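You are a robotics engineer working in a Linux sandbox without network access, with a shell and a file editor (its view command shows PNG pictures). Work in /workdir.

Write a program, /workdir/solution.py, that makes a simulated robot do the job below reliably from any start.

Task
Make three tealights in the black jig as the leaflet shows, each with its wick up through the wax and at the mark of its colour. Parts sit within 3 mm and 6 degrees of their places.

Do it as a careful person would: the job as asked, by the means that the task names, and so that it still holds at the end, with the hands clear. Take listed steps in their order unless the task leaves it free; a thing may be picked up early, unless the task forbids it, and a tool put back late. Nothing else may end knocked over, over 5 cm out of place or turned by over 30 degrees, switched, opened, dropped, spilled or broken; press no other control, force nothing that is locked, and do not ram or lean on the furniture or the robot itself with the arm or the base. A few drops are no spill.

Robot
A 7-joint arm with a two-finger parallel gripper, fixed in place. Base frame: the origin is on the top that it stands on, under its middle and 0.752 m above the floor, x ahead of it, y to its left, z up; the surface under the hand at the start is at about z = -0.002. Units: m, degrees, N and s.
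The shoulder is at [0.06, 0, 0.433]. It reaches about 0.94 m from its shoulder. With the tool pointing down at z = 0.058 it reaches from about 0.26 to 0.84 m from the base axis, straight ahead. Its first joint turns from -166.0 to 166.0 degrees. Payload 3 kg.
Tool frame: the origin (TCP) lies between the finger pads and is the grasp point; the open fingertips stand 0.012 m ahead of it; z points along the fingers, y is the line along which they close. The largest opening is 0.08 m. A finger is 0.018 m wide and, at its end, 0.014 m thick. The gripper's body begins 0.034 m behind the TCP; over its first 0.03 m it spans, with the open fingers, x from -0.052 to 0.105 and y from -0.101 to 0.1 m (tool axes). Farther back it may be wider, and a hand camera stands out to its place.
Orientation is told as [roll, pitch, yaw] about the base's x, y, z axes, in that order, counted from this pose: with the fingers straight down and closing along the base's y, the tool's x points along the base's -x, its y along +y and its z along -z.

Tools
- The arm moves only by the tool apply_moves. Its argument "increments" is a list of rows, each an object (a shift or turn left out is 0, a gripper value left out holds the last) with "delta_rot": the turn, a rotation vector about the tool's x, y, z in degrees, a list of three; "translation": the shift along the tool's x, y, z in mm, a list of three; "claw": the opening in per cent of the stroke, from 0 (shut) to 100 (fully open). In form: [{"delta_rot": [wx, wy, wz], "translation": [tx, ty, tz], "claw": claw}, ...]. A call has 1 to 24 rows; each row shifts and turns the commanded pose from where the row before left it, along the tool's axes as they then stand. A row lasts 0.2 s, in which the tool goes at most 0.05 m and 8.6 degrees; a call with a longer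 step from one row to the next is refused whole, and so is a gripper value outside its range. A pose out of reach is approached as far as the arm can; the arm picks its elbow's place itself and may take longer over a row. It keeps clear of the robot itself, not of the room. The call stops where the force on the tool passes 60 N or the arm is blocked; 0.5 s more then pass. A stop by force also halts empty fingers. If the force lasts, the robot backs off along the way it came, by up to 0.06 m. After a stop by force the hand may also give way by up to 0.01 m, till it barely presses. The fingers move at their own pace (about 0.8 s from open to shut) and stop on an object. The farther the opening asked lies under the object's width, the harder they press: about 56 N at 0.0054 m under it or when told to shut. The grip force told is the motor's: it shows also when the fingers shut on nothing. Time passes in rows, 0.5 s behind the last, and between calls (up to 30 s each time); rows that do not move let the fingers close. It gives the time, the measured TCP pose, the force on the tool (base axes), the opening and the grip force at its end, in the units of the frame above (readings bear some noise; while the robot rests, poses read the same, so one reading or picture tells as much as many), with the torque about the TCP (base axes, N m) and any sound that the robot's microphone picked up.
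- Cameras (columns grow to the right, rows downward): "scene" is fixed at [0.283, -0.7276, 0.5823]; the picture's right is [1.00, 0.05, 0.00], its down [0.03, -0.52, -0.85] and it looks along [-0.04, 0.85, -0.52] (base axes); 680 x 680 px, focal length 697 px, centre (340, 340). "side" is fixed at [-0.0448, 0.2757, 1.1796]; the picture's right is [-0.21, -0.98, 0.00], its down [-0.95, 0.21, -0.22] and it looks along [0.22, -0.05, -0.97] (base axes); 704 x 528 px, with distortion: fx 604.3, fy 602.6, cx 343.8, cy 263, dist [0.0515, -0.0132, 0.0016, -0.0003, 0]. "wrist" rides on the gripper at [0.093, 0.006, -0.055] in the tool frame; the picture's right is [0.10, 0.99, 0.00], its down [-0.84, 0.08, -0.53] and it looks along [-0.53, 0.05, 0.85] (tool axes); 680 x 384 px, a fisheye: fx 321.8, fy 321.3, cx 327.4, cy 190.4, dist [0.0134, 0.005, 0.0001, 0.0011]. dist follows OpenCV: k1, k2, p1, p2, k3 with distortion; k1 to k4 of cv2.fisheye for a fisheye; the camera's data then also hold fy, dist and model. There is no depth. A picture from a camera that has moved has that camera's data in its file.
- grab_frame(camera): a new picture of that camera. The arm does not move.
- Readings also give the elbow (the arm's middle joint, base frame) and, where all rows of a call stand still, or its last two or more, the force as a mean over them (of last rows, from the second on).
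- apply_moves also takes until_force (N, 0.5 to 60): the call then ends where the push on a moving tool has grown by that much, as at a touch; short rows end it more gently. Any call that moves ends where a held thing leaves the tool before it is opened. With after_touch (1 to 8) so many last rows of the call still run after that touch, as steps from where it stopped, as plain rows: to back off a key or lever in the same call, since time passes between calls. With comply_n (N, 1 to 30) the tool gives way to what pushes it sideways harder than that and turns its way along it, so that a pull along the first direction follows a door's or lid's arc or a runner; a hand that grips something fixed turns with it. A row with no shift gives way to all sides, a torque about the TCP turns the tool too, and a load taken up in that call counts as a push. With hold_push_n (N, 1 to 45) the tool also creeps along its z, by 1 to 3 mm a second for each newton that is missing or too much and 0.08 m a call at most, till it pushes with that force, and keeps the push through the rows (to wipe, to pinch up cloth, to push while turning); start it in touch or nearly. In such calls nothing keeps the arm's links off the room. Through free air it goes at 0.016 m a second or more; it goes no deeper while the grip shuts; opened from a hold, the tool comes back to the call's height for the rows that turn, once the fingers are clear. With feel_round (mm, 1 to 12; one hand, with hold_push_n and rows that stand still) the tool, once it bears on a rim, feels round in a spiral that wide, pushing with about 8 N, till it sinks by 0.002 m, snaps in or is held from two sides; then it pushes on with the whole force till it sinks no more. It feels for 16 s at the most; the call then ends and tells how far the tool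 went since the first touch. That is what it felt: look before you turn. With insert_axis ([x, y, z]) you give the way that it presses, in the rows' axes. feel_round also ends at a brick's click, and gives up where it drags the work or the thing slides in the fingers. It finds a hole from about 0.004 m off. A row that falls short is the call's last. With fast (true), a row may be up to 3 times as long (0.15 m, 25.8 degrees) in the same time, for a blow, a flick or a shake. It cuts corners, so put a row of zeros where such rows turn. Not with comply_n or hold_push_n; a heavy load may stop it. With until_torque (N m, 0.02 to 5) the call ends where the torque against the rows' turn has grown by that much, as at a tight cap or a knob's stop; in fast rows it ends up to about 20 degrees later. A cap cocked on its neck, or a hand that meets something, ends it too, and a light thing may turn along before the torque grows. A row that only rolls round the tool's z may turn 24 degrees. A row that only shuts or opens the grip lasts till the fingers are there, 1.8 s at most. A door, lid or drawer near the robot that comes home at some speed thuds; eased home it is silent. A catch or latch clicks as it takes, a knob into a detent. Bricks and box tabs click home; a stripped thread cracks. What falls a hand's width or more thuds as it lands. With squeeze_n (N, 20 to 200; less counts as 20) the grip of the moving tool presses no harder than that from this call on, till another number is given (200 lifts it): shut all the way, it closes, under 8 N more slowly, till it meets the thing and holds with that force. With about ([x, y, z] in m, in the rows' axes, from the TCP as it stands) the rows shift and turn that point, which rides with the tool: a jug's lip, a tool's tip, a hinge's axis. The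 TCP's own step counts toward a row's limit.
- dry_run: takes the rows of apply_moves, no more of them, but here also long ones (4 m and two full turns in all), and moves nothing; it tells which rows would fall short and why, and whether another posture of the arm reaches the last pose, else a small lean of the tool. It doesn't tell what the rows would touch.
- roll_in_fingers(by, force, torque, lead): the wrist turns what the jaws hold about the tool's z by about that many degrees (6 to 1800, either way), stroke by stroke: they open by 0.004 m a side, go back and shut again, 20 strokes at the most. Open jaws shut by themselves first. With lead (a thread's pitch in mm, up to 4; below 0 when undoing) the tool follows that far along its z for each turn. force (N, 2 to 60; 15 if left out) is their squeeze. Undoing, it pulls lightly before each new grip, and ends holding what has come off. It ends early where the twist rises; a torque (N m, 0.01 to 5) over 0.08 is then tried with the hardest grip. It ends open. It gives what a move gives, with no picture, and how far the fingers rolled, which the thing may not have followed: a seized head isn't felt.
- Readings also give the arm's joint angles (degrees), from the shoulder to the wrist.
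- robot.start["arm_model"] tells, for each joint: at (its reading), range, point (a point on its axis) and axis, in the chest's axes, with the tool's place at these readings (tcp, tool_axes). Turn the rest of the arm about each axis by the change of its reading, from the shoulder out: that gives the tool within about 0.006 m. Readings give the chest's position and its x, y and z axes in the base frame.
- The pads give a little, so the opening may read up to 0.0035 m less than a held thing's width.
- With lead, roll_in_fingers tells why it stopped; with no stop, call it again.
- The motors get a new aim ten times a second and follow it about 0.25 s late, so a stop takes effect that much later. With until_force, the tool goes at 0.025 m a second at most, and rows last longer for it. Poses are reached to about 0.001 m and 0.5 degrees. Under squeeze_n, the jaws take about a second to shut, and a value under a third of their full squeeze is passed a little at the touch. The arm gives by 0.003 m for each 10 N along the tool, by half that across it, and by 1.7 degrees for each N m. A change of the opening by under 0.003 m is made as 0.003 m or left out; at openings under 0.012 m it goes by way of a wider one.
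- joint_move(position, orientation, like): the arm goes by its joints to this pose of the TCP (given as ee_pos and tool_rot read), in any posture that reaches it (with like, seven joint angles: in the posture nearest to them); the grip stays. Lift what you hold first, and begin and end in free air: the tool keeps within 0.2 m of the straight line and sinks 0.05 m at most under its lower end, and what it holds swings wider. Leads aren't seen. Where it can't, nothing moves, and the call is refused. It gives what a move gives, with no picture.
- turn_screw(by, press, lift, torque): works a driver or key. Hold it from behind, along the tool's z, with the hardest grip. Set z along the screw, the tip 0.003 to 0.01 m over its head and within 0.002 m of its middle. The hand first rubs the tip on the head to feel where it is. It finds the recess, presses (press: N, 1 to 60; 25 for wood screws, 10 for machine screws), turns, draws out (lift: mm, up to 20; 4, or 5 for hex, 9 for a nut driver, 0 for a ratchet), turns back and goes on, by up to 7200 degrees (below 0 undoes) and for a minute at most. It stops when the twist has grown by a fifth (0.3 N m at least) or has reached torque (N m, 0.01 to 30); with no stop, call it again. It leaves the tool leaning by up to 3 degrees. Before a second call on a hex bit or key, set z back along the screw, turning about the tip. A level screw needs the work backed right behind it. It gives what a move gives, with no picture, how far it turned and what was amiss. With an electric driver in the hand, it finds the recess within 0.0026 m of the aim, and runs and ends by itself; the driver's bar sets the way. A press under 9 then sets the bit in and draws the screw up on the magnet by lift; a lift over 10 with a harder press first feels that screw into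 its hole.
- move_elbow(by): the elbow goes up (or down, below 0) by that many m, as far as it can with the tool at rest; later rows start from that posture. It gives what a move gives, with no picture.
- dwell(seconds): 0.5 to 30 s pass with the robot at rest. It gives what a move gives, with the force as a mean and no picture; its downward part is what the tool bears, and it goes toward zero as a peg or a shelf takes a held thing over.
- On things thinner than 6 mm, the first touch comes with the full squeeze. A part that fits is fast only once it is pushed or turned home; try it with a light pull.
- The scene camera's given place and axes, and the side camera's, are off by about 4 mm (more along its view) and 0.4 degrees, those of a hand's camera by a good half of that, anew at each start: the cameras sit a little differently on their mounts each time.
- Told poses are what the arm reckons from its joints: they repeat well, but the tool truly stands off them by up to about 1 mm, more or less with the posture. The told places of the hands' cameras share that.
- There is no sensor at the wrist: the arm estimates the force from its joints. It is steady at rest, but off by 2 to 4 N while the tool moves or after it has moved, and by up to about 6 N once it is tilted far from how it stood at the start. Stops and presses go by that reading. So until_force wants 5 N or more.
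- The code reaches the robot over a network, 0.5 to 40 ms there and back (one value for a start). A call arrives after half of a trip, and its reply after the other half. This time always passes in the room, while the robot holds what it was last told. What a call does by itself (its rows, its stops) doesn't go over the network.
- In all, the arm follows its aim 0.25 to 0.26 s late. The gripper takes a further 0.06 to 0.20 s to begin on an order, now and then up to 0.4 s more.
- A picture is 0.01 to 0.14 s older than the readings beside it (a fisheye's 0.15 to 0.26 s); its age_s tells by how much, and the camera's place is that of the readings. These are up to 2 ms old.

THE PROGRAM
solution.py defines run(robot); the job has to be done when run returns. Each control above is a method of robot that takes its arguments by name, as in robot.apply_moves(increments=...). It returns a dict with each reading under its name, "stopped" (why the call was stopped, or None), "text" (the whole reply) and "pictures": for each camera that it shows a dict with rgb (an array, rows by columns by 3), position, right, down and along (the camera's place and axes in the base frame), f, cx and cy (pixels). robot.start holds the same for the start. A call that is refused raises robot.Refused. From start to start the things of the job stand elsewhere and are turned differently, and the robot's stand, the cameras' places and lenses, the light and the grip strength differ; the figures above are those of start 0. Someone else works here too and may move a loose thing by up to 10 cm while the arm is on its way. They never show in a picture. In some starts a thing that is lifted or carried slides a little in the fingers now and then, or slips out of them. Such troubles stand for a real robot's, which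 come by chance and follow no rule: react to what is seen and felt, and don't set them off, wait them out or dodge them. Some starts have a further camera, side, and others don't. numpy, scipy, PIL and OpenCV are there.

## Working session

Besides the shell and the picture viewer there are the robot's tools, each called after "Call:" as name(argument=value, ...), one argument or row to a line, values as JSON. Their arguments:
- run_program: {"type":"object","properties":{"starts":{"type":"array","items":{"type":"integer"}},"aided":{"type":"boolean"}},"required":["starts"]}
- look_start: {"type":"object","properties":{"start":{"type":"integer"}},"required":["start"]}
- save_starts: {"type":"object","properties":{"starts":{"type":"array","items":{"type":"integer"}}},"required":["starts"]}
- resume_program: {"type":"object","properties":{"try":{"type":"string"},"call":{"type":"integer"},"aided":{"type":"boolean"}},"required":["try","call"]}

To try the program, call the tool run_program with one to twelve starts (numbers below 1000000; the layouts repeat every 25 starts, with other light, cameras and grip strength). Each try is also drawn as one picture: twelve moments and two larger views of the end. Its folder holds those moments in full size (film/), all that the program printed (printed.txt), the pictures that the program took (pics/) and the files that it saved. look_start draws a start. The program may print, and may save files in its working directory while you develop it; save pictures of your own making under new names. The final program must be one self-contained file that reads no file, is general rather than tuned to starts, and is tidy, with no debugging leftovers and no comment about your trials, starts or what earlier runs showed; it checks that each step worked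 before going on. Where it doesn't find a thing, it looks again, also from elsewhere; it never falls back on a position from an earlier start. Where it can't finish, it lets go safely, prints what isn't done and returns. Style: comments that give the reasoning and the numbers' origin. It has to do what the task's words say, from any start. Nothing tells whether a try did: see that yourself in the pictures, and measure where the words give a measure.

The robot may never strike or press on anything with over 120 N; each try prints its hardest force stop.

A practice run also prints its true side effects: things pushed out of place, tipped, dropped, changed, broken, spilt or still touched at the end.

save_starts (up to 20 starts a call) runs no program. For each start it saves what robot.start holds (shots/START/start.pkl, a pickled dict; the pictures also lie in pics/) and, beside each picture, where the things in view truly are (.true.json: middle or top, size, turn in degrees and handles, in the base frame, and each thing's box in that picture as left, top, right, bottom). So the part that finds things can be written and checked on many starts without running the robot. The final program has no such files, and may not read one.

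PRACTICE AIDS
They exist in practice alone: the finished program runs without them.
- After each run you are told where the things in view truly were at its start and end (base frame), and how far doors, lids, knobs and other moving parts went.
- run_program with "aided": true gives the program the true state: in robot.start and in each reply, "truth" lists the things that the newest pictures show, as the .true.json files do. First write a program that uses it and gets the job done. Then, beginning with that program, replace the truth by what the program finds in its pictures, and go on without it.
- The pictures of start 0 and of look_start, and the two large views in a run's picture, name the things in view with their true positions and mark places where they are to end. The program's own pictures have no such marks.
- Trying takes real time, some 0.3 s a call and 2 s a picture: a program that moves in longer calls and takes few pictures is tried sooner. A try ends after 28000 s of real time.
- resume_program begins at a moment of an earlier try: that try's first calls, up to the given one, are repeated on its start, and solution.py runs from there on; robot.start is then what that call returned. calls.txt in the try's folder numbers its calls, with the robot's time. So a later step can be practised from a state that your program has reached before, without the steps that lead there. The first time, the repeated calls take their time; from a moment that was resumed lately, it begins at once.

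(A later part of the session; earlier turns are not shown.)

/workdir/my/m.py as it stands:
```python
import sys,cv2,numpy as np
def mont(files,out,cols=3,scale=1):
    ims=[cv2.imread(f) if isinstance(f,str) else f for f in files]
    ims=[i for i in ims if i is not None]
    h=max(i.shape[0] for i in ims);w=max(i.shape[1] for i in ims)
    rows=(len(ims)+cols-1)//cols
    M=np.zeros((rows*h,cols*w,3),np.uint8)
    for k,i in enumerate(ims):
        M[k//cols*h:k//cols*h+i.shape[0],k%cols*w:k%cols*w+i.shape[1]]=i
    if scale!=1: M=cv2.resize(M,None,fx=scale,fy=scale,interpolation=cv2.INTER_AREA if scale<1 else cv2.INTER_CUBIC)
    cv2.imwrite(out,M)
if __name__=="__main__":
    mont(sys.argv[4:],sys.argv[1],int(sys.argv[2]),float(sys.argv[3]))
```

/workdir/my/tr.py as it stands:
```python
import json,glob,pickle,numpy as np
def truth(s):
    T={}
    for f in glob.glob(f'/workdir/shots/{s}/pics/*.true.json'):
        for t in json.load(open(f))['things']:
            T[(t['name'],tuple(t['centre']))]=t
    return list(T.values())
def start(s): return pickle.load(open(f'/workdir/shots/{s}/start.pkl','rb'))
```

```bash
cd /workdir && cat src/70_job.py
```

```text
# ---------------------------------------------------------------------------------
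# The job
# ---------------------------------------------------------------------------------

class Job:
    TRIES = 12  # for each part; standing one up takes one or two

    def __init__(self, robot):
        self.arm, self.scene = Arm(robot), Scene()
        self.planner = Planner(self.arm, self.scene)
        self.last_seen = self.arm.tcp  # where a search for a lost part begins
        self.unchecked = {}            # pockets to look into, and how many parts they may hold
        self.searches = Counter()      # of the whole table, in vain, by kind and colour
        self.misses = []               # places where a part was seen but couldn't be gripped
        self.taken_from = None         # the pose over the place where the held part was
        self.slid = False              # whether that part has moved in the fingers

    # Looking

    def in_hand(self, view):
        """The held part, if any, where it is in a view."""
        held = self.planner.held
        return [held.carried(view.tool, view.tcp)] if held else []

    def look_round(self, target, distance, count, varied=False):
        """Views of a point from several sides; from farther off if there is no room near it."""
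        if not self.planner.held and self.arm.gap > 3 * MM:
            self.arm.shut()  # open fingers hide much
        views = []
        for factor in (1, 1.35, 1.8):
            for pose in self.planner.viewpoints(target, factor * distance, count - len(views), varied):
                if self.travel(pose):
                    view = self.arm.look()
                    views.append(view.without(self.in_hand(view)))
            if len(views) >= min(count, 3):
                break
        return views

    def sweep(self):
        """Look outward and downward all round, high over the clutter and close to the base."""
        step, first, last = 22 * DEG, -6, 4  # the pole stands beyond the last step
        here = int(np.clip(round(bearing(self.arm.tcp) / step), first, last))
        stops = ([(k, 0.25, 42 * DEG) for k in range(here, last + 1)]
                 + [(k, 0.22, 4 * DEG) for k in range(last, first - 1, -1)]
                 + [(k, 0.25, 42 * DEG) for k in range(first, here + 1)])
        views = []
        for k, radius, outward in stops:
            pose = self.planner.lookout(k * step, radius, outward)
            if pose and self.arm.swing(pose.tcp, pose.axes, pose.joints):
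                views.append(self.arm.look())
        return views

    def sweep_outskirts(self):
        """Look down on the far side of the table: shiny things there show from close by only."""
        views = []
        for direction in np.arange(-132, 125, 8) * DEG:
            pose = self.planner.lookout(direction, 0.52, 22 * DEG, 0.39)
            if (pose and self.planner.hand_clearance(pose.tcp[None], pose.axes[None], 0).min() > 20 * MM
                    and self.travel(pose)):
                views.append(self.arm.look())
        return views

    def survey(self):
        """Find the jig, calibrate the camera on it, map the room and find the parts roughly."""
        scene = self.scene
        self.arm.shut()
        for _ in range(4):  # anew if the jig wasn't seen, or was moved between the pictures
            self.arm.mount.correct(np.zeros(6))
            if not (jig := find_jig(wide := self.sweep())):
                continue
            scene.note_jig(jig, wide)
            scene.map_room(wide)
            # Turning the hand tells the camera's errors from the jig's; two distances give the scale.
            close = (self.look_round(jig.centre, 0.27, 4, varied=True)
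                     + self.look_round(jig.centre, 0.15, 6, varied=True))
            if len(close) >= 5 and (jig := calibrate(jig, close)).match > 0.72:
                break
            log("bad jig", jig.match)
            self.stand_clear()
        else:
            raise Trouble("the jig wasn't found")
        log("jig", jig.centre * 1e3, jig.scale, jig.match, self.arm.mount.error * 1e3, len(close))
        scene.note_jig(jig, close)
        wide += self.sweep_outskirts()
        scene.map_room(wide)
        for tile in level_grid(SHOULDER, 0.6, 0.6).reshape(-1, 3):  # all at once takes too much memory
            scene.update(wide + close, tile, 0.32)

    def follow_jig(self, views):
        """Measure the jig again, and look for it from higher up if it has been moved."""
        scene = self.scene
        for distance in (0.25, 0.35, None):
            if len(views) >= 2:
                clear = [view.without(sum(scene.seated, [])) for view in views]
                jig = fit(scene.jig, clear, [3 * MM, 3 * MM, MM, 0.05, 0], (7, 5, 3, 2, 1.5))
                if jig.match > 0.55:
                    return scene.move_jig(jig)
            if distance:
                views = self.look_round(scene.jig.centre, distance, 3)
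                if jig := find_jig(views):
                    scene.move_jig(Jig(np.array([*jig.centre[:2], scene.jig.centre[2]]),
                                       jig.yaw, scene.jig.scale))
        raise Trouble("the jig is lost")

    def locate(self, seat):
        """A loose part for a seat, freshly measured from close by, or None. Searches the table if need be."""
        scene, room = self.scene, self.scene.room
        places = level_grid(np.array([*self.last_seen[:2], room.table]), 1.6, 0.18).reshape(-1, 3)
        places = places[room.may_hold_part(places) & (np.linalg.norm(places - SHOULDER, axis=1) < 0.9)
                        & (self.searches[seat.kind, seat.colour] < 2)]
        places = sorted(places, key=lambda place: np.linalg.norm(place - self.last_seen))
        tried = list(self.misses)

        def promise(part):
            """Its belief, halved by each vain try at its place; 0 if it isn't worth a look."""
            belief = scene.belief(part) / 2 ** sum(np.linalg.norm(part.centre - p) < 30 * MM for p in tried)
            return belief * (part.suits(seat) and belief > scene.LIKELY)

        while (rough := max(filter(promise, scene.loose), key=promise, default=None)) or places:
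            if not rough:
                place = places.pop(0)
                scene.update(self.look_round(place, 0.28, 3), place, 0.2)
                continue
            tried.append(rough.centre)
            for part in scene.update(self.look_round(rough.centre, 0.18, 3), rough.centre, 0.14):
                if (part.suits(seat) and scene.belief(part) > scene.SURE
                        and np.linalg.norm(part.centre - rough.centre) < 40 * MM):
                    return part
            if scene.belief(rough) > scene.SURE:  # it has been moved or has rolled away
                scene.update(self.look_round(rough.centre, 0.3, 4), rough.centre, 0.25)
        self.searches[seat.kind, seat.colour] += 1
        self.misses.clear()
        return None

    def measure_held(self, view):
        """Note where the part is in the fingers now."""
        before = self.in_hand(view)[0]
        now = refit_held(before, view)
        self.planner.held = now.carried(view.tool.T, -view.tool.T @ view.tcp)
        self.slid |= np.linalg.norm(now.foot - before.foot) > 3 * MM
        log_held(view, before, now)
        log_true_held(self, "")

    # Handling

    def travel(self, goal):
        """Swing to a pose, by another way if the robot refuses one. Tells whether it got there."""
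        def swing(stop):
            arrived = self.arm.swing(*stop)
            self.feel_grip()
            return arrived

        for skip in range(4):
            if (stops := self.planner.route(goal, 3 * skip)) and all(map(swing, stops)):
                return True
        self.planner.refused.append(goal)
        return False

    def stand_clear(self):
        self.travel(self.planner.lookout(bearing(self.scene.jig.centre), 0.3, 20 * DEG))

    def holds(self, held):
        """Whether the opening fits a part. The pads give by up to 4 mm, and by 1 to 2 mm on a wick."""
        width = span(held)
        return max(width - 4 * MM, (width - 2 * MM) / 2) < self.arm.gap < width + 2 * MM

    def feel_grip(self):
        """Make sure that the fingers still hold what they should."""
        held = self.planner.held
        if held and not self.holds(held):
            self.planner.held = None
            self.last_seen = np.array([*self.arm.tcp[:2], self.scene.room.table + 20 * MM])
            self.scene.expect(replace(held, centre=self.last_seen, axis=UP))
            raise Trouble(f"the {held.kind} slipped out of the fingers")

    def pick(self, part, seat):
        arm, scene = self.arm, self.scene
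        self.last_seen = part.centre
        self.misses.append(part.centre)  # till it is gripped
        over = self.planner.grip(part, seat, scene.free_spots(part.kind))
        log_pose("grip", part, over)
        if not self.travel(over):
            raise Trouble(f"the {part.kind} can't be reached")
        arm.open(over.gap)
        seen = fit(part, [arm.look()], [1.5 * MM, 1.5 * MM, 0.5 * MM, 0, 0, 0], (8, 5, 3, 2, 1.5))
        log_part("pre", seen)
        if seen.match < 0.3 or np.linalg.norm(seen.centre - part.centre) > 4 * MM:
            raise Trouble(f"the {part.kind} has been moved")
        goal = over.tcp - HOVER * UP + seen.centre - part.centre
        if arm.slide(goal + (GRIP_DEPTH[part.kind] + 3 * MM) * UP):
            arm.slide(goal, 1.5 * MM)
        if np.linalg.norm(arm.tcp - goal) > 3 * MM:
            arm.rise(HOVER)
            raise Trouble(f"the fingers met something on their way to the {part.kind}")
        arm.shut()
        log("gap", arm.gap * 1e3, part.width * 1e3, (arm.tcp - goal) * 1e3)
        self.planner.held, self.taken_from, self.slid = in_fingers(seen, arm.tcp, arm.axes), over, False
        if not self.holds(self.planner.held):
            self.let_go()
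            raise Trouble(f"the fingers missed the {part.kind}")
        scene.loose = [other for other in scene.loose if other is not part]
        self.misses.pop()
        arm.rise(HOVER)
        self.feel_grip()
        self.measure_held(arm.look())

    def let_go(self):
        arm, width = self.arm, span(self.planner.held)
        self.planner.held, self.last_seen = None, arm.tcp
        if not arm.open(width + SPARE):
            arm.open(arm.gap - 4 * MM)  # they spread against something, and mustn't lift it
        arm.rise(HOVER)

    def sight_seat(self, slot, view):
        """The held part and its seat as the same picture has them, so that its errors cancel."""
        scene, part = self.scene, self.in_hand(view)[0]
        view = view.without([part])
        jig = scene.jig_in(view)
        log("sight jig", (jig.centre - scene.jig.centre) * 1e3, round(jig.match, 2))
        if jig.match < 0.45:
            self.follow_jig([])
            raise Trouble("the jig has been moved")
        seat = scene.seat(part.kind, slot, jig)
        if part.kind != "cup":
            expected = scene.seat("cup", slot, jig)
            cup = fit(expected, [view], [0.5 * MM, 0.5 * MM, 0, 0, 0, 0], (4, 2.5, 1.5))
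            log("sight cup", (cup.centre - expected.centre) * 1e3, round(cup.match, 2))
            seat.centre += cup.centre - expected.centre
        return part, seat

    def line_up(self, slot):
        """Bring the held part upright over its pocket. Gives it and its seat, or None."""
        planner = self.planner
        for _ in range(3):
            over = planner.insertion(planner.held, self.scene.seat(planner.held.kind, slot))
            log_pose("insert", None, over)
            if not over or not self.travel(over):
                return None
            self.measure_held(view := self.arm.look())
            if self.slid and planner.held.kind == "wick":
                return None  # it is too slender for one picture to tell how far off it is now
            part, seat = self.sight_seat(slot, view)
            if part.tilt < 2 * DEG and np.linalg.norm((part.foot - seat.foot)[:2]) < 6 * MM:
                return part, seat
        return None

    def insert(self, slot):
        """Lower the held part into its pocket. Tells whether it was let go there."""
        arm = self.arm
        # One picture is least sure along its line of sight, so after a touch the aim varies that way.
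        for lead in (0, 1.3 * MM, -1.3 * MM):
            if not (aim := self.line_up(slot)):
                break
            (part, seat), top = aim, arm.tcp[2]
            # The first thing to pass is the wick's tip, the cup's rim or the pocket's edge.
            mouth = seat.mouth[0][2] - seat.foot[2]
            entry = max([mouth] + [other.top[2] - seat.foot[2] for other in self.scene.seated[slot]])
            arm.slide(arm.tcp + seat.foot - part.foot + (entry + 9 * MM) * UP)
            part, seat = self.sight_seat(slot, arm.look())
            log_true_held(self, "low")
            seated = arm.tcp + seat.foot - part.foot + lead * unit(arm.axes[:, 0] * [1, 1, 0])
            release = self.planner.release_height(self.planner.held, seat)
            for height in (entry + 5 * MM, entry + 2 * MM, mouth + MM, release):
                arrived = arm.slide(seated + height * UP, 1.5 * MM)
                log("down", round(height * 1e3, 1), (arm.tcp - seated - height * UP) * 1e3, arrived)
                if not arrived:
                    break
            self.feel_grip()
            # A wick settles by itself from inside the cup, and a cup from the pocket's chamfer.
            # Wax that stops early has caught on the rim and swung in the fingers, and would jam.
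            enough = {"cup": mouth - MM, "wick": mouth - 4 * MM, "wax": release + 2.5 * MM}
            if arm.tcp[2] < seated[2] + enough[part.kind]:
                log_look(self, "before release", part.kind, slot)
                self.let_go()
                return True
            arm.rise(top - arm.tcp[2])
            self.feel_grip()
            self.measure_held(arm.look())
        return False

    def set_down(self):
        """Stand the held part on a free spot, or else put it back."""
        arm, held = self.arm, self.planner.held
        for over in (self.planner.setting_down(held, self.scene.free_spots(held.kind)), self.taken_from):
            log_pose("stage", None, over)
            if over and self.travel(over):
                break
        else:
            raise Trouble(f"there is no room to set the {held.kind} down")
        arm.slide(over.tcp - (HOVER - 8 * MM) * UP)
        arm.slide(over.tcp - (HOVER + MM) * UP, MM)
        part = held.carried(arm.axes, arm.tcp)
        self.let_go()
        self.scene.expect(part)

    def check(self, slot):
        """Look into a pocket till it is known what sits there, and take out what sits wrong."""
        scene = self.scene
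        while slot in self.unchecked:
            before = scene.jig.centre
            views = self.look_round(scene.jig.pocket(slot), 0.16, 3)
            self.follow_jig(views)
            if len(views) < 2 or np.linalg.norm(scene.jig.centre - before) > 10 * MM:
                raise Trouble("the pocket wasn't in view")
            wrong = scene.read_pocket(slot, self.unchecked[slot], views)
            if not wrong:
                del self.unchecked[slot]
            elif self.planner.held:
                self.set_down()
            else:
                self.pick(wrong, scene.seat(wrong.kind, slot))
                self.unchecked[slot] = KINDS.index(wrong.kind)

    def advance(self, slot):
        """One try at getting the next part into a pocket."""
        scene, planner = self.scene, self.planner
        count = len(scene.seated[slot])
        seat = scene.seat(KINDS[count], slot)
        if planner.held and not planner.held.suits(seat):
            self.set_down()
        if not planner.held:
            if not (part := self.locate(seat)):
                self.unchecked[slot] = len(KINDS)  # it may be in the pocket after all
                raise Trouble(f"no {seat.kind} was found that can be gripped")
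            self.pick(part, seat)
        self.unchecked[slot] = count + 1
        if not self.insert(slot):
            self.set_down()  # for a better grip

    def work(self):
        """Fill the pockets evenly, which is the leaflet's order, and look them over at the end."""
        self.survey()
        tries, looked_over = Counter(), False
        while True:
            counts = [len(stack) for stack in self.scene.seated]
            todo = [slot for slot, count in enumerate(counts) if tries[slot, count] < self.TRIES
                    and (count < len(KINDS) or slot in self.unchecked)]
            if not todo:
                if looked_over:
                    return
                self.unchecked, looked_over = dict(enumerate(counts)), True
                continue
            slot = min(todo, key=lambda slot: (slot not in self.unchecked, counts[slot]))
            self.planner.whim = 0.2 * max(tries[slot, counts[slot]] - 2, 0)
            tries[slot, counts[slot]] += 1
            try:
                if slot not in self.unchecked:
                    log("== advance", KINDS[counts[slot]], slot)
                    looked_over = False
                    self.advance(slot)
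                self.check(slot)
            except Trouble as trouble:
                log("TROUBLE", trouble)
                print(f"Pocket {slot + 1}: {trouble}.")

    def withdraw(self):
        """Put down what is still held, and take the open hand well away from the work."""
        arm = self.arm
        if self.planner.held:
            with suppress(Trouble):
                self.set_down()
        if self.planner.held:  # no way to a free spot: lower it where it is till it touches
            arm.slide(np.array([*arm.tcp[:2], self.scene.room.table + FINGERTIP]))
            self.let_go()
        if self.scene.jig:
            self.stand_clear()
        arm.open(STROKE)

    def report(self):
        scene = self.scene
        missing = [f"the {kind} of the {colour} tealight"
                   for colour, stack in zip(scene.colours, scene.seated) for kind in KINDS[len(stack):]]
        print("Not done: " + ", ".join(missing) + "." if missing else "All three tealights are made.")


def run(robot):
    job = Job(robot)
    for step in (job.work, job.withdraw):
        try:
            step()
        except (Trouble, robot.Refused) as trouble:
            print(f"Stopped: {trouble}.")
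    job.report()
```

```bash
cd /workdir && cat my/dev.py my/ed.py my/lg.sh; ls runs | tail -30; sh my/lg.sh 031 'SHIFT|TROUBLE' | cut -c1-150 | head -120
```

```text
import glob,json,os,sys,time,pickle,re
import numpy as np,cv2
sys.path.insert(0,'/workdir/my')
from m import mont
import tr
np.set_printoptions(linewidth=200,suppress=True,precision=3)
src=''.join(open(f).read() for f in sorted(glob.glob('/workdir/src/*.py')))
if 'PLATE =' not in src: src+='\nPLATE=np.array([[-.2,-.135,.068],[.15,.217,.102]])\n'
open('/workdir/my/sol.py','w').write(src)
import sol
from sol import *
def truth(s):
    T={}
    for k in [s%25,s%25+25]:
        for t in tr.truth(k): T.setdefault((t['name'],round(t['centre'][0]*100+.05),round(t['centre'][1]*100+.05)),t)
    return list(T.values())
def mount_of(d):
    R=Rotation.from_euler('xyz',d['tool_rot'],degrees=True).as_matrix()@TOOL_DOWN
    return Mount(d['pictures']['wrist'],np.array(d['ee_pos']),R)
def old_views(s,tag='r1'):
    m=mount_of(tr.start(s))
    return [View(l['pic'],m,.08) for l in pickle.load(open(f'/workdir/runs/005_start{s}/log.pkl','rb')) if l['tag'] in tag]
def draw(view,shapes,centre=None,w=50,k=4,mask=True):
    im=view.rgb[...,::-1].copy()
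    if mask: im[view.usable==0]=im[view.usable==0]*[1,.7,.7]
    c=np.array([0,0]);size=(680*k,384*k)
    if centre is not None: c=np.round(view.project(centre)).astype(int)-w; size=(2*w*k,2*w*k)
    im=cv2.warpAffine(im,np.array([[k,0,-c[0]*k],[0,k,-c[1]*k]],float),size,flags=cv2.INTER_CUBIC)
    for s in shapes:
        px,n,h,wt=view.trace(s.outline(view.place))
        for p in px[wt>0]: cv2.circle(im,tuple(int(a) for a in np.round((p-c)*k)),1 if k>1 else 0,(255,0,255),-1)
    return im

class FakeRobot:
    Refused=KeyError
    def __init__(s,start): s.start=start
def load(run):
    """views of a run folder, and a Job on a robot that does not move"""
    d=glob.glob(f'/workdir/runs/{run}')[0]
    info=pickle.load(open(d+'/info.pkl','rb'))
    job=Job(FakeRobot(info['start']))
    views=[]
    for f,g in zip(sorted(glob.glob(d+'/pics/*_wrist.png'),key=lambda f:int(os.path.basename(f).split('_')[0]))[1:],info['gaps']):
        views.append((f,g))
    job.info=info
    return job,Lazy(views,job.arm.mount)
class Lazy:
    def __init__(s,L,m): s.L,s.m=L,m
    def __len__(s): return len(s.L)
    def __getitem__(s,i):
        if isinstance(i,slice): return [s[k] for k in range(len(s.L))[i]]
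        f,g=s.L[i]
        p=json.load(open(f[:-3]+'json')); p={k:np.array(v) if isinstance(v,list) else v for k,v in p.items()}
        p['rgb']=cv2.imread(f)[...,::-1]
        v=View(p,s.m,g); v.number=i; return v
def room_image(room,shapes=()):
    t=cv2.applyColorMap(np.uint8(np.clip(room.tops/.3,0,1)*255),cv2.COLORMAP_JET)
    t=cv2.resize(t,room.bare.shape,interpolation=cv2.INTER_NEAREST); m=cv2.resize(np.uint8(room.tops>room.table+.025),room.bare.shape,interpolation=cv2.INTER_NEAREST)>0
    im=np.zeros(room.bare.shape+(3,),np.uint8); im[room.on_table]=(90,90,90); im[room.bare&room.on_table]=(170,200,170); im[m]=t[m]
    for s in shapes:
        i,j=room.index(s.centre,room.FINE); cv2.circle(im,(int(j),int(i)),5,(255,0,255),1)
    return im[::-1,::-1]
KIND={'steel candle cup':'cup','waxed wick':'wick','red wax blank':'wax','yellow wax blank':'wax','green wax blank':'wax'}
def true_parts(s,scale):
    return [(Part(KIND[t['name']],np.array(t['centre']),UP,scale,t['name'].split()[0] if 'blank' in t['name'] else ''),t) for t in tr.truth(s) if t['name'] in KIND]
for _n in ('log','log_part','log_held','log_pose','log_look','log_true_held'): setattr(sol,_n,lambda *a:None)
def replay(run):
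    job,V=load(run); I=job.info; sc=job.scene
    job.arm.mount.correct(I['error']); sc.jig=Jig(**I['jig']); sc.colours,sc.tints=I['colours'],I['tints']; sc.room.__dict__.update(I['room'])
    return job,V
NAME={'cup':'candle cup','wick':'waxed wick','wax':'wax blank','jig':'wicking jig'}
def true_at(job,n,kind,c):
    return min([t for t in job.info['truths'][n] if t['name'].endswith(NAME[kind])],key=lambda t:np.linalg.norm(t['centre']-c),default=None)
def sub(f,a,b):
    f='/workdir/'+f; s=open(f).read(); assert s.count(a)==1,(f,s.count(a),a); open(f,'w').write(s.replace(a,b))
def between(f,a,b,new):
    f='/workdir/'+f; s=open(f).read(); i=s.index(a); j=s.index(b,i+1) if b else len(s); open(f,'w').write(s[:i]+new+s[j:])
# usage: lg.sh run [pattern]
sed -e 's/the force on the tool changed.*tool got/force/' -e 's/STOPPED apply_moves stopped in/STOP/' -e 's/true tilt/tt/' -e 's/  */ /g' -e 's/\[ /[/g' -e 's/ \]/]/g' /workdir/runs/$1/log.txt | grep -E "${2:-.}"
024_start204
025_start100
025_start205
025_start206
025_start207
025_start208
025_start209
025_start210
025_start211
026_start211
027_start211
028_start211
029_start212
029_start213
029_start214
029_start215
029_start216
029_start217
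029_start218
029_start219
029_start220
029_start221
029_start222
029_start223
031_start1
031_start13
031_start14
031_start16
031_start20
031_start8sed: can't read /workdir/runs/031/log.txt: No such file or directory
```

```bash
cd /workdir && cat src/40_room.py src/50_arm.py
```

```text
# ---------------------------------------------------------------------------------
# The room: what the arm has to keep clear of
# ---------------------------------------------------------------------------------

def stereo_points(left, right):
    """Points on the textured surfaces that two views with a like line of sight both show."""
    focal, rows, columns, span = 260.0, 340, 720, 192
    across = unit(right.place - left.place)
    ahead = left.axes[:, 2] + right.axes[:, 2]
    ahead = unit(ahead - (ahead @ across) * across)
    row, column = np.indices((rows, columns + span))
    rays = (ahead + across * (column[..., None] - span - columns / 2) / focal
            + np.cross(ahead, across) * (row[..., None] - rows / 2) / focal)
    images, usable = [], []
    for view in (left, right):
        pixels = view.project(view.place + rays)
        image = sample(view.rgb, pixels).astype(np.float32)
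        images.append(np.uint8(np.log(image / 20 + 1) * 97))  # the exposure drops out of slopes
        usable.append(cv2.erode(sample(view.usable, pixels, cv2.INTER_NEAREST), np.ones((7, 7))))
    shift = cv2.StereoSGBM_create(0, span, 5, P1=500, P2=2500, disp12MaxDiff=1, uniquenessRatio=15,
                                  speckleWindowSize=100, speckleRange=1).compute(*images) / 16
    other = np.stack([column - shift, row], -1)

    # Keep a match only where both pictures have the same clear pattern along the baseline.
    # An edge within 30 degrees of the baseline matches itself anywhere.
    smooth = [cv2.GaussianBlur(image.astype(np.float32), (0, 0), 1) for image in images]
    a, b, c = (cv2.Scharr(smooth[k], -1, *order) / 32 for k, *order in ((0, 1, 0), (1, 1, 0), (0, 0, 1)))
    b = sample(b, other)
    ab, aa, bb, cc = (cv2.blur(np.sum(p * q, -1), (7, 7)) for p, q in ((a, b), (a, a), (b, b), (c, c)))
    good = ((shift > 10) & (2 * ab > 0.8 * (aa + bb)) & (np.sum(a * b, -1) > 20) & (3 * aa > cc)
            & (usable[0] > 0) & (sample(usable[1], other, cv2.INTER_NEAREST) > 0))
    depth = focal * np.linalg.norm(right.place - left.place) / shift[good]
    return left.place + rays[good] * depth[:, None]


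class Room:
    """The table with its boards, and the heights of what stands on it, as maps round the base."""

    REACH, CELL, FINE, LAYERS = 1.1, 10 * MM, 2.5 * MM, 60
    OWN_SPACE = 0.52  # the arm starts anywhere within this radius, so no wall is nearer

    def __init__(self):
        self.tops = np.zeros(level_grid(SHOULDER, self.REACH, self.CELL).shape[:2])
        self.table = self.bare = self.on_table = self.field = None

    def index(self, points, cell):
        cells = (points[..., :2] - SHOULDER[:2] + self.REACH) / cell
        return tuple(np.moveaxis(np.round(np.clip(cells, 0, 2 * self.REACH / cell)), -1, 0).astype(int))

    def find_table(self, views, jig, grey):
        """The table lies a jig's height under the jig's top, and has the colour seen round it."""
        self.table = jig.centre[2] - JIG_SIZE[2] * jig.scale
        around = np.array([jig.point(*p[:2]) for p in rectangle([0, 0, 0], JIG_SIZE + 0.06, 1)])
        around[:, 2] = self.table
        green = chroma(median_colour(views, around)) - grey
        grid = level_grid(SHOULDER + (self.table + BOARD_HEIGHT) * UP, self.REACH, self.FINE)
        votes = np.zeros(grid.shape[:2])
        for view in views:
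            window = tuple(slice(*ends) for ends in self.index(view.place + [[-0.8], [0.8]], self.FINE))
            pixels = view.project(grid[window])
            tint = sample(chroma(cv2.GaussianBlur(view.rgb, (0, 0), 1)), pixels) - grey
            tint = (tint @ [1, 1j]) / (green @ [1, 1j])  # 0 for grey, 1 for the table's green
            greenish = (tint.real > 0.4) & (tint.real < 2.2) & (np.abs(tint.imag) < 0.6)
            votes[window] += ((greenish - 0.5) * view.shows(grid[window], pixels)
                              / np.sum((grid[window] - view.place) ** 2, -1) ** 3)
        bare = cv2.morphologyEx(np.uint8(votes > 0), cv2.MORPH_OPEN, np.ones((5, 5)))
        _, labels, stats, _ = cv2.connectedComponentsWithStats(bare)
        wide = bare & (stats[:, cv2.CC_STAT_AREA] * self.FINE ** 2 > 0.02)[labels]
        hull = cv2.convexHull(cv2.findNonZero(wide))
        self.on_table = cv2.fillConvexPoly(np.zeros_like(bare), hull, 1) > 0
        # What isn't bare table counts as board, unless it is as small as a part.
        boards = cv2.dilate(cv2.erode(1 - bare, np.ones((25, 25))), np.ones((51, 51)))
        self.bare = cv2.erode(bare | (1 - boards), np.ones((3, 3))) > 0

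    def measure_clutter(self, views):
        """The height map, from what at least two pairs of neighbouring views agree on."""
        hit, votes = np.zeros((2, *self.tops.shape, self.LAYERS), np.uint8)
        for left, right in zip(views, views[1:]):
            if (0.04 < np.linalg.norm(left.place - right.place) < 0.2
                    and left.axes[:, 2] @ right.axes[:, 2] > np.cos(25 * DEG)):
                points = stereo_points(left, right)
                layers = np.clip(np.round(points[:, 2] / self.CELL), 0, self.LAYERS - 1).astype(int)
                counts = np.zeros(hit.shape, np.uint16)
                np.add.at(counts, (*self.index(points, self.CELL), layers), 1)
                hit |= counts >= 3
                votes += ndimage.maximum_filter(counts >= 3, 3)
        self.tops = np.max(hit * (votes >= 2) * np.arange(self.LAYERS, dtype=np.uint8), -1) * self.CELL

    def clutter(self, grid):
        """Which cells hold clutter, the peak of the thing in each, and whether that is slim."""
        # Low readings may be errors at a board's edge, so they count only beside higher ones.
        solid = (self.tops > self.table + 35 * MM) & (ndimage.grey_dilation(self.tops, 5) > self.table + 65 * MM)
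        solid &= ~np.all((grid > PLATE[0] - 0.02)[..., :2] & (grid < PLATE[1] + 0.02)[..., :2], -1)
        labels, count = ndimage.label(solid, np.ones((3, 3)))
        peaks = ndimage.maximum(self.tops, labels, np.arange(count + 1))
        return solid, peaks[labels], np.bincount(labels.ravel())[labels] < 60

    def rebuild(self, known):
        """Work out the distances to the clutter. Known shapes are wiped: they are exact, and move."""
        grid = level_grid(SHOULDER, self.REACH, self.CELL)
        _, peaks, slim = self.clutter(grid)
        doubtful = slim & (peaks < self.table + 90 * MM)  # a thin wick may read twice its height
        for shape in known:
            grid[..., 2] = shape.centre[2]
            gap = shape.distance(grid)
            self.tops[(gap < 25 * MM) & (self.tops < self.table + 75 * MM) | (gap < 50 * MM) & doubtful] = 0
        solid, peaks, slim = self.clutter(grid)
        tops = np.where(solid, np.where(slim, peaks, self.tops), -1)  # a slim thing is as high all over
        tops = ndimage.grey_closing(tops, 7)  # blank paper between the leaflet's drawings
        tall = np.where(tops > 0.18, tops + 0.03, -1)  # its top runs out of the pictures
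        tops = np.maximum(tops, ndimage.grey_dilation(tall, 3))
        # Beyond the table's edge there may be a wall or a rack.
        tops[~self.on_table[self.index(grid, self.FINE)]
             & (np.linalg.norm((grid - SHOULDER)[..., :2], axis=-1) > self.OWN_SPACE)] = np.inf
        # Layer by layer: the nearest clutter is as high as a point is, or lower.
        heights = np.arange(self.LAYERS, dtype=np.float32)
        squares = np.full((*tops.shape, self.LAYERS), 1e4, np.float32)
        for k, height in enumerate(heights):
            level = cv2.distanceTransform(np.uint8(height * self.CELL > tops + MM), cv2.DIST_L2, 0)
            above = squares[..., k:]
            np.minimum(above, np.minimum(level, 100)[..., None] ** 2 + (heights[k:] - height) ** 2, out=above)
        self.field = np.sqrt(squares) * self.CELL

    def may_hold_part(self, points):
        """Whether points are over the table, and not over something tall on it."""
        above = points * [1, 1, 0] + (self.table + 95 * MM) * UP
        return self.on_table[self.index(points, self.FINE)] & (self.distance(above) > 0)

    def floor(self, points):
        return self.table + BOARD_HEIGHT * ~self.bare[self.index(points, self.FINE)]

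    def floor_under(self, part):
        return self.table + BOARD_HEIGHT * (part.hull()[:, 2].min() > self.table + BOARD_HEIGHT / 2)

    def distance(self, points, leeway=0.0):
        """From points to the robot's stand or the clutter (shrunk by leeway), less what those are unsure by."""
        cells = np.moveaxis((points - SHOULDER + [self.REACH, self.REACH, 0]) / self.CELL, -1, 0)
        clutter = leeway + ndimage.map_coordinates(self.field, cells, order=1, mode="nearest")
        plate = np.linalg.norm(points - np.clip(points, *PLATE), axis=-1)
        column = np.linalg.norm(points - np.clip(points, SHOULDER, SHOULDER + 0.45 * UP), axis=-1)
        pole = np.linalg.norm(points[..., :2] - POLE, axis=-1)
        clutter = np.maximum(clutter - 10 * MM, (clutter - 4 * MM) / 5)  # 4 mm will do in need
        column -= COLUMN_RADIUS + 22 * MM  # the robot refuses to come nearer to itself
        return np.min([clutter, plate - 5 * MM, column, pole - POLE_RADIUS - 10 * MM], 0)


# ---------------------------------------------------------------------------------
# The arm
# ---------------------------------------------------------------------------------

class Kinematics:
    """Forward and inverse kinematics from the robot's own model, for many poses at once."""

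    def __init__(self, start):
        model = start["arm_model"]
        chest, chest_axes = np.array(start["chest position"]), np.array(start["chest axes"])
        self.zero = np.radians(model["at"])
        self.low, self.high = np.radians(model["range"]).T
        self.pivots = chest + np.array(model["point"]) @ chest_axes
        self.spindles = unit(np.array(model["axis"]) @ chest_axes)
        self.tcp = chest + np.array(model["tcp"]) @ chest_axes
        self.tool = Rotation.from_matrix((np.array(model["tool_axes"]) @ chest_axes).T).as_matrix()

    def forward(self, joints):
        """The TCP, the tool's axes, and a point on each joint's axis with its direction."""
        turned, shift = np.tile(np.eye(3), (len(joints), 1, 1)), np.zeros((len(joints), 3))
        pivots, spindles = [], []
        for pivot, spindle, angle in zip(self.pivots, self.spindles, (joints - self.zero).T):
            pivots.append(turned @ pivot + shift)
            spindles.append(turned @ spindle)
            cross, angle = np.cross(np.eye(3), spindle), angle[:, None, None]
            turned = turned @ (np.eye(3) + np.sin(angle) * cross + (1 - np.cos(angle)) * (cross @ cross))
            shift = pivots[-1] - turned @ pivot
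        return turned @ self.tcp + shift, turned @ self.tool, np.stack(pivots, 1), np.stack(spindles, 1)

    def solve(self, tcp, axes, joints):
        """Damped least squares from the given joints; gives the joints and which got there."""
        low, high = self.low + 4 * DEG, self.high - 4 * DEG
        low[3] = 38 * DEG  # the arm is straight at 27 degrees, and then can't go in lines
        for _ in range(40):
            at, at_axes, pivots, spindles = self.forward(joints)
            askew = Rotation.from_matrix(axes @ at_axes.transpose(0, 2, 1)).as_rotvec()
            error = np.hstack([tcp - at, 0.3 * askew])[..., None]
            slopes = np.concatenate([np.cross(spindles, at[:, None] - pivots), 0.3 * spindles], 2)
            pull = (slopes @ error)[..., 0]
            slopes[((joints <= low) & (pull < 0)) | ((joints >= high) & (pull > 0))] = 0
            square = slopes.transpose(0, 2, 1) @ slopes + 2e-4 * np.eye(6)
            step = (slopes @ np.linalg.solve(square, error))[..., 0]
            step *= 0.3 / np.maximum(np.abs(step).max(1, keepdims=True), 0.3)
            joints = np.clip(joints + step, low, high)
        return joints, np.linalg.norm(error[..., 0], axis=1) < 0.5 * MM

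    def first_guess(self, tcp, axes, twist=0):
        """Elbow up, facing the pose; twist (-1, 0, 1) turns the forearm aside, for close work."""
        yaw = np.arctan2(-axes[:, 0, 1], axes[:, 1, 1])
        joints = np.tile(np.radians([40 * twist, 25, -25 * twist, 135, 70 * twist, 30, 0]), (len(tcp), 1))
        joints[:, 0] += bearing(tcp)
        middle = (self.low[6] + self.high[6]) / 2
        joints[:, 6] = middle + np.angle(np.exp(1j * (bearing(tcp) - yaw - 50 * DEG * twist - middle)))
        return joints

    def strain(self, joints):
        """A cost for postures that are twisted, nearly stretched, or close to a joint's end."""
        spare = np.minimum(joints - self.low, self.high - joints)
        spare[:, 3] = np.minimum(1.5 * spare[:, 3], (joints[:, 3] - 30 * DEG) / 1.5)
        return (0.4 * np.abs(joints[:, [2, 4]]).sum(1)
                + 2 * np.sum(np.maximum(1 - spare / (15 * DEG), 0) ** 2, 1))


class Arm:
    """The robot's controls, with its last readings."""

    SQUEEZE = 20  # N, the least there is: the cups are thin and the wax is soft
    TOUCH = 7     # N; the force reading wanders by up to 4 N on the move

    def __init__(self, robot):
        self.robot = robot
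        self.note(robot.start)
        self.mount = Mount(robot.start["pictures"]["wrist"], self.tcp, self.axes)

    def note(self, reply):
        self.tcp = np.array(reply["ee_pos"])
        self.axes = Rotation.from_euler("xyz", reply["tool_rot"], degrees=True).as_matrix() @ TOOL_DOWN
        self.joints = np.radians(reply["joint angles"])
        self.gap = reply["finger_gap"]
        return reply["stopped"]

    def look(self):
        return View(self.robot.grab_frame(camera="wrist")["pictures"]["wrist"], self.mount, self.gap)

    def swing(self, tcp, axes, joints):
        """Go by the joints to a pose, in the given posture. Tells whether it got there."""
        angles = Rotation.from_matrix(axes @ TOOL_DOWN).as_euler("xyz", degrees=True)
        try:
            return not self.note(self.robot.joint_move(
                position=tcp.tolist(), orientation=angles.tolist(), like=np.degrees(joints).tolist()))
        except self.robot.Refused:
            return False

    def slide(self, tcp, pace=4 * MM, guarded=True):
        """Go in a straight line, if guarded only as far as a touch. Tells whether it got there.

        The joints' friction leaves the tool up to a millimetre off its aim, and alike
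        from one short move to the next, so the aim is led by what it is off now.
        """
        way = tcp - self.tcp
        count = int(np.clip(np.ceil(np.linalg.norm(way) / pace), 1, 24))
        rows = [{"translation": (self.axes.T @ way / count / MM).tolist()}] * count
        stopped = self.note(self.robot.apply_moves(
            increments=rows, **({"until_force": self.TOUCH} if guarded else {})))
        return not stopped and np.linalg.norm(self.tcp - tcp) < 4 * MM

    def rise(self, height):
        return self.slide(self.tcp + height * UP, 8 * MM, guarded=False)

    def open(self, gap):
        """Set the opening, and make sure that the fingers aren't caught on anything."""
        self.note(self.robot.apply_moves(increments=[{"claw": 100 * gap / STROKE}],
                                         squeeze_n=self.SQUEEZE))
        return abs(self.gap - gap) < 3.5 * MM

    def shut(self):
        self.open(0.0)
```

```bash
cd /workdir && cat src/60_plan.py
```

```text
# ---------------------------------------------------------------------------------
# Planning: postures, viewpoints, grips and paths that keep clear of everything
# ---------------------------------------------------------------------------------

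def balls(xs, ys, zs, radius):
    return lattice(xs, ys, zs, [radius]) * MM


# The hand as balls (x, y, z, radius in the tool's axes), from its data and side views of it.
FINGER = np.vstack([balls([-9, -4.5, 0, 4.5, 9], [0, 7, 14], [12], 0),
                    balls([-5, 5], [4, 10], [6, -2], 5),
                    balls([-5, 5], [12], [-12], 7), balls([-4, 4], [18], [-25], 9)])
HAND = np.vstack([balls([0], np.linspace(-86, 86, 13), [-52], 20),     # palm
                  balls([0], np.linspace(-75, 75, 7), [-85], 32),
                  balls([-42], [-12, 12], [-68, -88], 14),              # box on its back
                  balls([0], [-75, -45, 45, 75], [-125], 35),           # handle and cable
                  balls([0], [0], [-135, -175, -215, -250], 50)])       # last two joints


PINCH = np.array([0, 0, 5 * MM])  # the point between the pads that a part's axis runs through
# How far under a standing part's top the fingers reach. A cup ends up 14 mm proud of the jig
# and a wick 16 mm proud of the cup; wax has to drop by as much as the fingers cover of it.
GRIP_DEPTH = {"cup": 10.5 * MM, "wick": 12 * MM, "wax": 8.5 * MM}
SPARE = 12 * MM  # of opening, beyond a part's width
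HOVER = 45 * MM  # over a grip: lifts a part's foot above the wicks that stand round it


@dataclass
class Pose:
    tcp: np.ndarray
    axes: np.ndarray
    joints: np.ndarray
    cost: float = 0.0
    gap: float = 0.0  # the opening that there is room for


def finger_reach(axes, up):
    """How far the fingers' lowest corner lies under the pinch point."""
    return np.abs(up @ axes) @ [9 * MM, 0, FINGERTIP - PINCH[2]]


class Planner:
    """Knows the scene and the part in the fingers, and finds the arm's way among the things."""

    def __init__(self, arm, scene):
        self.arm, self.scene, self.room = arm, scene, scene.room
        self.kinematics = Kinematics(arm.robot.start)
        body = arm.mount.offset - 13 * MM * arm.mount.axes[:, 2]
        self.hand = np.vstack([HAND, [*body, 22 * MM], balls([45, 65], [0], [-82], 15)])
        self.held = None   # in the tool's axes
        self.refused = []  # poses that there was no way to
        self.whim = 0.0    # chance's share in the costs, so that vain tries aren't repeated alike

    def clearance(self, centres, radii, shapes, leeway=0.0):
        """The room round each ball. Exact shapes and the floor need less of it."""
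        gaps = [self.room.distance(centres, leeway) - radii]
        gaps += [2 * (shape.distance(centres) - radii - 0.5 * MM) for shape in shapes]
        gaps.append(3 * (centres[..., 2] - radii - self.room.floor(centres) - 0.5 * MM))
        return np.min(gaps, 0)

    def hand_clearance(self, tcp, axes, gap, ignore=None, leeway=0.0, load=None):
        """For each pose, the room round the hand's body, and round the fingers with their load."""
        finger = FINGER + [0, gap / 2, 0, 0]
        hand = np.vstack([self.hand, finger, finger * [1, -1, 1, 1]])
        if load:
            hand = np.vstack([hand, np.pad(np.vstack([load.hull(), load.foot]), ((0, 0), (0, 1)))])
        centres = tcp[:, None] + hand[:, :3] @ axes.transpose(0, 2, 1)
        room = self.clearance(centres, hand[:, 3], [s for s in self.scene.shapes() if s is not ignore], leeway)
        return np.array([room[:, :len(self.hand)].min(1), 2 * room[:, len(self.hand):].min(1)])

    def forearm_clearance(self, joints):
        """For each posture, the room round the forearm and the elbow."""
        _, _, pivots, spindles = self.kinematics.forward(joints)
        wrist, back, side = pivots[:, 5], -spindles[:, 4], spindles[:, 5]
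        centres = [wrist + along * back + across * side for along, across in
                   ((0, 0), (0, 0.06), (0, -0.06), (0.08, 0.05), (0.08, -0.05), (0.16, 0), (0.24, 0))]
        return np.minimum(self.clearance(np.stack(centres, 1), 0.05, []).min(1),
                          self.room.distance(pivots[:, 3]) - 0.085)

    def doubt(self, tcp, axes, joints):
        """A cost for poses and postures like those that were refused."""
        return sum(1.5 * (np.abs(joints - pose.joints).max(1) < 25 * DEG)
                   + 1.0 * alike(axes, pose.axes, 25 * DEG) * (np.linalg.norm(tcp - pose.tcp, axis=1) < 30 * MM)
                   for pose in self.refused)

    def postures(self, tcp, axes):
        """For each pose the best joints and their cost, which is infinite where there are none."""
        best, cost = np.zeros((len(tcp), 7)), np.full(len(tcp), np.inf)
        for twist in (0, -1, 1):
            todo = np.flatnonzero(cost > 0.8)
            if len(todo):
                guess = self.kinematics.first_guess(tcp[todo], axes[todo], twist)
                joints, reached = self.kinematics.solve(tcp[todo], axes[todo], guess)
                strain = self.kinematics.strain(joints) + tightness(self.forearm_clearance(joints))
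                strain += self.doubt(tcp[todo], axes[todo], joints)
                better = reached & (strain < cost[todo])
                best[todo[better]], cost[todo[better]] = joints[better], strain[better]
        return best, cost

    def pose(self, tcp, axes, like=None):
        """The pose with joints near the given ones; None if it is out of reach."""
        guess = self.kinematics.first_guess(tcp[None], axes[None]) if like is None else like[None]
        joints, reached = self.kinematics.solve(tcp[None], axes[None], guess)
        return Pose(tcp, axes, joints[0]) if reached[0] else None

    def lookout(self, direction, radius, outward, height=0.43):
        """A pose over all the clutter, its camera looking that far outward from straight down."""
        mount = self.arm.mount
        axes = tool_axes(direction, np.arctan2(-mount.axes[0, 2], mount.axes[2, 2]) - outward)
        return self.pose(SHOULDER + radius * heading(direction) + height * UP - axes @ mount.offset, axes)

    def viewpoints(self, target, distance, count, varied=False):
        """Poses that look at a point from different sides, or (varied) with the hand turned anew."""
        mount = self.arm.mount
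        yaw, lean, roll, right, down = DEG * lattice(
            np.arange(-90, 181, 30), [-20, 0, 15, 30, 45], [-20, 0, 20] if varied else [0],
            [-15, 15] if varied else [-26, 0, 26], [-5] if varied else [-15, 0]).T
        axes = tool_axes(bearing(target) + yaw, lean, roll)
        rays = unit(np.column_stack([np.tan(right), np.tan(down), np.ones(len(yaw))])) @ mount.axes.T
        sights = np.einsum("nij,nj->ni", axes, rays)
        tcp = target - distance * sights - axes @ mount.offset
        on_sight = target - np.linspace(0.25, 1, 10)[:, None, None] * distance * sights
        cost = (4 * np.abs(np.cos(30 * DEG) + sights[:, 2]) + 0.2 * np.abs(yaw) + tightness(self.room.distance(on_sight).min(0))
                + tightness(self.hand_clearance(tcp, axes, self.arm.gap, load=self.held).min(0) - 20 * MM))
        keep = np.flatnonzero(np.isfinite(cost) & (sights[:, 2] < -np.cos(56 * DEG)))
        tcp, axes, sights = tcp[keep], axes[keep], sights[keep]
        joints, strain = self.postures(tcp, axes)
        cost = cost[keep] + strain + self.whim * np.random.random(len(keep))
        chosen, last = [], self.arm.joints
        while len(chosen) < count and np.isfinite(cost).any():
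            i = np.argmin(cost + 0.4 * np.abs(joints - last).max(1))
            chosen.append(Pose(tcp[i], axes[i], joints[i]))
            last = joints[i]
            if varied:
                cost[alike(axes, axes[i], 45 * DEG)] = np.inf
            else:
                apart = np.arccos(np.clip(sights @ sights[i], -1, 1))
                cost += np.where(apart < 25 * DEG, np.inf, 3 * np.maximum(50 * DEG - apart, 0))
        return chosen

    def best_descent(self, tcp, axes, height, gap, cost, ignore=None, leeway=0.0):
        """Of some poses, the one best reached from that height above it: gives the upper pose."""
        cost = cost + self.whim * (np.random.random(len(cost)) + np.random.random())
        for share, weight in ((0, 1), (0.2, 0.1), (0.5, 0.3), (1, 0.3)):
            if not (keep := np.isfinite(cost)).any():
                return None
            tcp, axes, cost = tcp[keep], axes[keep], cost[keep]
            room = self.hand_clearance(tcp + share * height * UP, axes, gap, ignore, (1 - share / 2) * leeway)
            cost = cost + weight * tightness(room).sum(0)
        keep = np.argsort(cost)[:min(np.isfinite(cost).sum(), 150)]
        if len(keep):
            tcp, axes = tcp[keep], axes[keep]
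            low, strain = self.postures(tcp, axes)
            high, reached = self.kinematics.solve(tcp + height * UP, axes, low)
            cost = np.where(reached, cost[keep] + strain + self.kinematics.strain(high) / 2, np.inf)
            i = np.argmin(cost + 0.1 * np.abs(high - self.arm.joints).max(1))
            if np.isfinite(cost[i]):
                return Pose(tcp[i] + height * UP, axes[i], high[i], cost[i], gap)
        return None

    def release_height(self, held, seat):
        """How far over its seat a part is let go. Wax has to drop: its fingers stop at the cup's rim."""
        if held.kind != "wax":
            return 0.0
        covered = (held.top - PINCH) @ held.axis + finger_reach(np.eye(3), held.axis)
        return seat.mouth[0][2] + 1.5 * MM + covered - seat.top[2]

    def insertion(self, held, seat):
        """The pose from which a held part can go straight down to its seat, or None."""
        if held.axis[2] > -np.cos(50 * DEG):
            return None  # the fingers would be too low beside it
        jig, yaw = self.scene.jig, np.arange(24) * 15 * DEG
        axes = tool_axes(yaw, np.arctan2(held.axis[0], -held.axis[2]))
        release = self.release_height(held, seat)
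        tcp = seat.centre + release * UP - axes @ held.centre
        # The camera should be on the side of the marks, or the fingers hide the jig from it.
        blind = np.linalg.norm((tcp + axes @ self.arm.mount.offset - jig.point(0, -0.05))[:, :2], axis=1)
        height = (HEIGHT["wick"] * jig.scale + 14 * MM) - release  # over any wick in the jig
        return self.best_descent(tcp, axes, height, held.width + SPARE, 100 * blind ** 2)

    def setting_down(self, held, spots):
        """The pose over one of the spots to stand a held part there, else to lay it there; or None."""
        which, yaw, lean = lattice(range(len(spots)), np.arange(0, 360, 30), np.arange(-55, 86, 5)).T
        axes = tool_axes(yaw * DEG, lean * DEG)
        hull = held.hull() @ axes.transpose(0, 2, 1)
        tcp = spots[which.astype(int)] - axes @ held.foot * [1, 1, 0] - hull[..., 2].min(1)[:, None] * UP
        tilt = np.arccos(np.clip((axes @ held.axis)[:, 2], -1, 1))
        # One that will lie faces another way each time, till a grip from there stands it up.
        cost = 8 * tilt + 3 * (tilt > 45 * DEG) * np.random.random(len(tilt))
        upright = tilt < (12 if held.kind == "wick" else 45) * DEG  # from there it rights itself
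        lying = (np.abs(tilt - 95 * DEG) < 6 * DEG) & (spots[which.astype(int), 2] < self.room.table + MM)
        for these in (upright, lying):
            if pose := self.best_descent(tcp[these], axes[these], HOVER, span(held) + SPARE, cost[these]):
                return pose
        return None

    def grips_across(self, part, skew, leeway):
        """For each lean of the fingers against a part, the best pose over it to close across its axis.

        Fingers that come down askew to a lying wick turn it square as they close.
        """
        leans = DEG * (np.arange(-45, 41, 7.5) if part.standing else np.arange(-175, 181, 5))
        yaw, lean, along = lattice(np.arange(24) * 15 * DEG, leans, [0] if part.standing else [-0.15, 0, 0.15]).T
        axes = turn(skew * UP) @ frame_on(part.axis) @ tool_axes(yaw, lean)
        if part.standing:
            pinch = part.top + np.outer(finger_reach(axes, part.axis) - GRIP_DEPTH[part.kind], part.axis)
        else:
            pinch = part.centre + np.outer(along * part.height, part.axis)
            pinch[:, 2] = np.maximum(pinch[:, 2], self.room.floor_under(part) + MM + finger_reach(axes, UP))
        tcp, gap = pinch - axes @ PINCH, part.width + part.height * abs(np.sin(skew)) + SPARE
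        usable = (axes[:, 2, 2] < -np.cos(60 * DEG)) & (np.abs(axes[:, 2, 1]) < np.sin(16 * DEG))
        # A camera that is raised a little sees best where things are sideways.
        cost = np.abs(lean - 5 * DEG) + 3 * np.abs(axes[:, 2, 1]) + 4 * np.abs(along)
        for these in usable & (lean == leans[:, None]):
            yield self.best_descent(tcp[these], axes[these], HOVER, gap, cost[these], part, leeway)

    def grips_endwise(self, part, leeway):
        """For a lying part with no room at its sides: the pose over it to pinch its two faces, or its tab."""
        if not part.standing and part.tilt < 125 * DEG:
            yaw, lean, aside = lattice([-90, 90], np.arange(-40, 41, 10), [-4 * MM, 0, 4 * MM]).T
            axes = tool_axes(np.arctan2(part.axis[1], part.axis[0]) + yaw * DEG, lean * DEG)
            middle, length = (part.foot, TAB_HEIGHT) if part.kind == "wick" else (part.centre, part.height)
            # The fingertips stop short of the axis, where a wick has its rod.
            tcp = middle - (FINGERTIP + 2.5 * MM) * axes[:, :, 2] + aside[:, None] * axes[:, :, 0]
            cost = np.abs(lean * DEG) + 0.1 * np.abs(aside) / MM
            yield self.best_descent(tcp, axes, HOVER, length + SPARE, cost, part, leeway)

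    def ways_to_grip(self, part):
        """Sets of poses over a part, the safest first.

        The map fattens the clutter by a cell or two, and a descent stops at a light touch,
        so in need that much leeway is taken.
        """
        for leeway in (0, Room.CELL, 2 * Room.CELL):
            for skew in (0, -20, 20, -40, 40) if part.kind == "wick" and not part.standing else (0,):
                yield self.grips_across(part, skew * DEG, leeway)
            yield self.grips_endwise(part, leeway)

    def grip(self, part, seat, spots):
        """The pose over a part from which to take it: for its seat if any will do, else for a spot."""
        for poses in self.ways_to_grip(part):
            options = [(pose, in_fingers(part, pose.tcp - HOVER * UP, pose.axes)) for pose in poses if pose]
            for onward in ([lambda held: self.insertion(held, seat)] * part.standing
                           + [lambda held: self.setting_down(held, spots)]):
                rated = [(pose.cost + after.cost, pose) for pose, held in options if (after := onward(held))]
                if rated:
                    return min(rated, key=lambda entry: entry[0])[1]
        raise Trouble(f"there is no room to grip the {part.kind}")

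    def route(self, goal, skip):
        """The stops on the way to a pose: direct if that is clear, else rising. Skips the plainest ways."""
        arm = self.arm
        start = Pose(arm.tcp, arm.axes, arm.joints)

        def raised(pose, height):
            inward = unit((SHOULDER - pose.tcp) * [1, 1, 0])
            spare = np.linalg.norm((pose.tcp - SHOULDER)[:2]) - 0.4  # 0.4 m is mid reach
            return self.pose(pose.tcp + height * (UP + 2 * spare * inward), pose.axes, pose.joints)

        def routes():
            yield []
            for height in (0.04, 0.1, 0.2):
                first, second = raised(start, height), raised(goal, height)
                yield from ([first], [second], [first, second])
            hubs = [self.lookout(bearing(pose.tcp), 0.28, 30 * DEG) for pose in (start, goal)]
            for height in (0.04, 0.1, 0.2):
                yield [pose for pose in (raised(start, height), *hubs, raised(goal, height)) if pose]

        def between(a, b, step):
            return np.linspace(a.joints, b.joints, 2 + int(np.abs((b.joints - a.joints) / step).max()))

        best, best_share = [], 0.3
        for route in filter(all, islice(routes(), skip, None)):
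            legs = list(zip([start, *route], [*route, goal]))
            joints = np.vstack([between(*leg, 1.5 * DEG) for leg in legs])
            tcp, axes = self.kinematics.forward(joints)[:2]
            room = np.minimum(self.hand_clearance(tcp, axes, arm.gap, load=self.held).min(0),
                              self.forearm_clearance(joints))
            # 25 mm are wanted, but near the two ends no more than there is.
            ends = [room[i] - 3 * MM + 0.2 * np.linalg.norm(tcp - tcp[i], axis=1) for i in (0, -1)]
            share = 1 + np.min((room - np.minimum(25 * MM, np.min(ends, 0)))
                               / np.clip(np.min(ends, 0), 5 * MM, 25 * MM))
            if share > best_share:
                best, best_share = legs, share
            if share >= 1:
                break
        stops = []
        for a, b in best:
            # Short swings keep the arm on the line through joint space that was checked.
            joints = between(a, b, np.radians([50, 40, 40, 50, 60, 60, 110]))[1:-1]
            stops += [*zip(*self.kinematics.forward(joints)[:2], joints), (b.tcp, b.axes, b.joints)]
        return stops


def endwise(held):
    return abs(held.axis[1]) > 0.7


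def span(held):
    """How far apart a held part keeps the fingers."""
    return held.width if not endwise(held) else TAB_HEIGHT if held.kind == "wick" else held.height


def in_fingers(part, tcp, axes):
    """A part in the tool's axes, once the fingers have turned it square and pushed it to their middle."""
    held = part.carried(axes.T, -axes.T @ tcp)
    if endwise(held):
        return replace(held, axis=unit(held.axis * [0, 1, 0]))
    return replace(held, centre=held.centre * [1, 0, 1], axis=unit(held.axis * [1, 0, 1]))


def tightness(clearance):
    """A cost that starts at 15 mm of room, and is infinite with none."""
    return np.where(clearance < 0, np.inf, 6 / (np.clip(clearance / MM, 0, 15) + 1) - 6 / 16)
```

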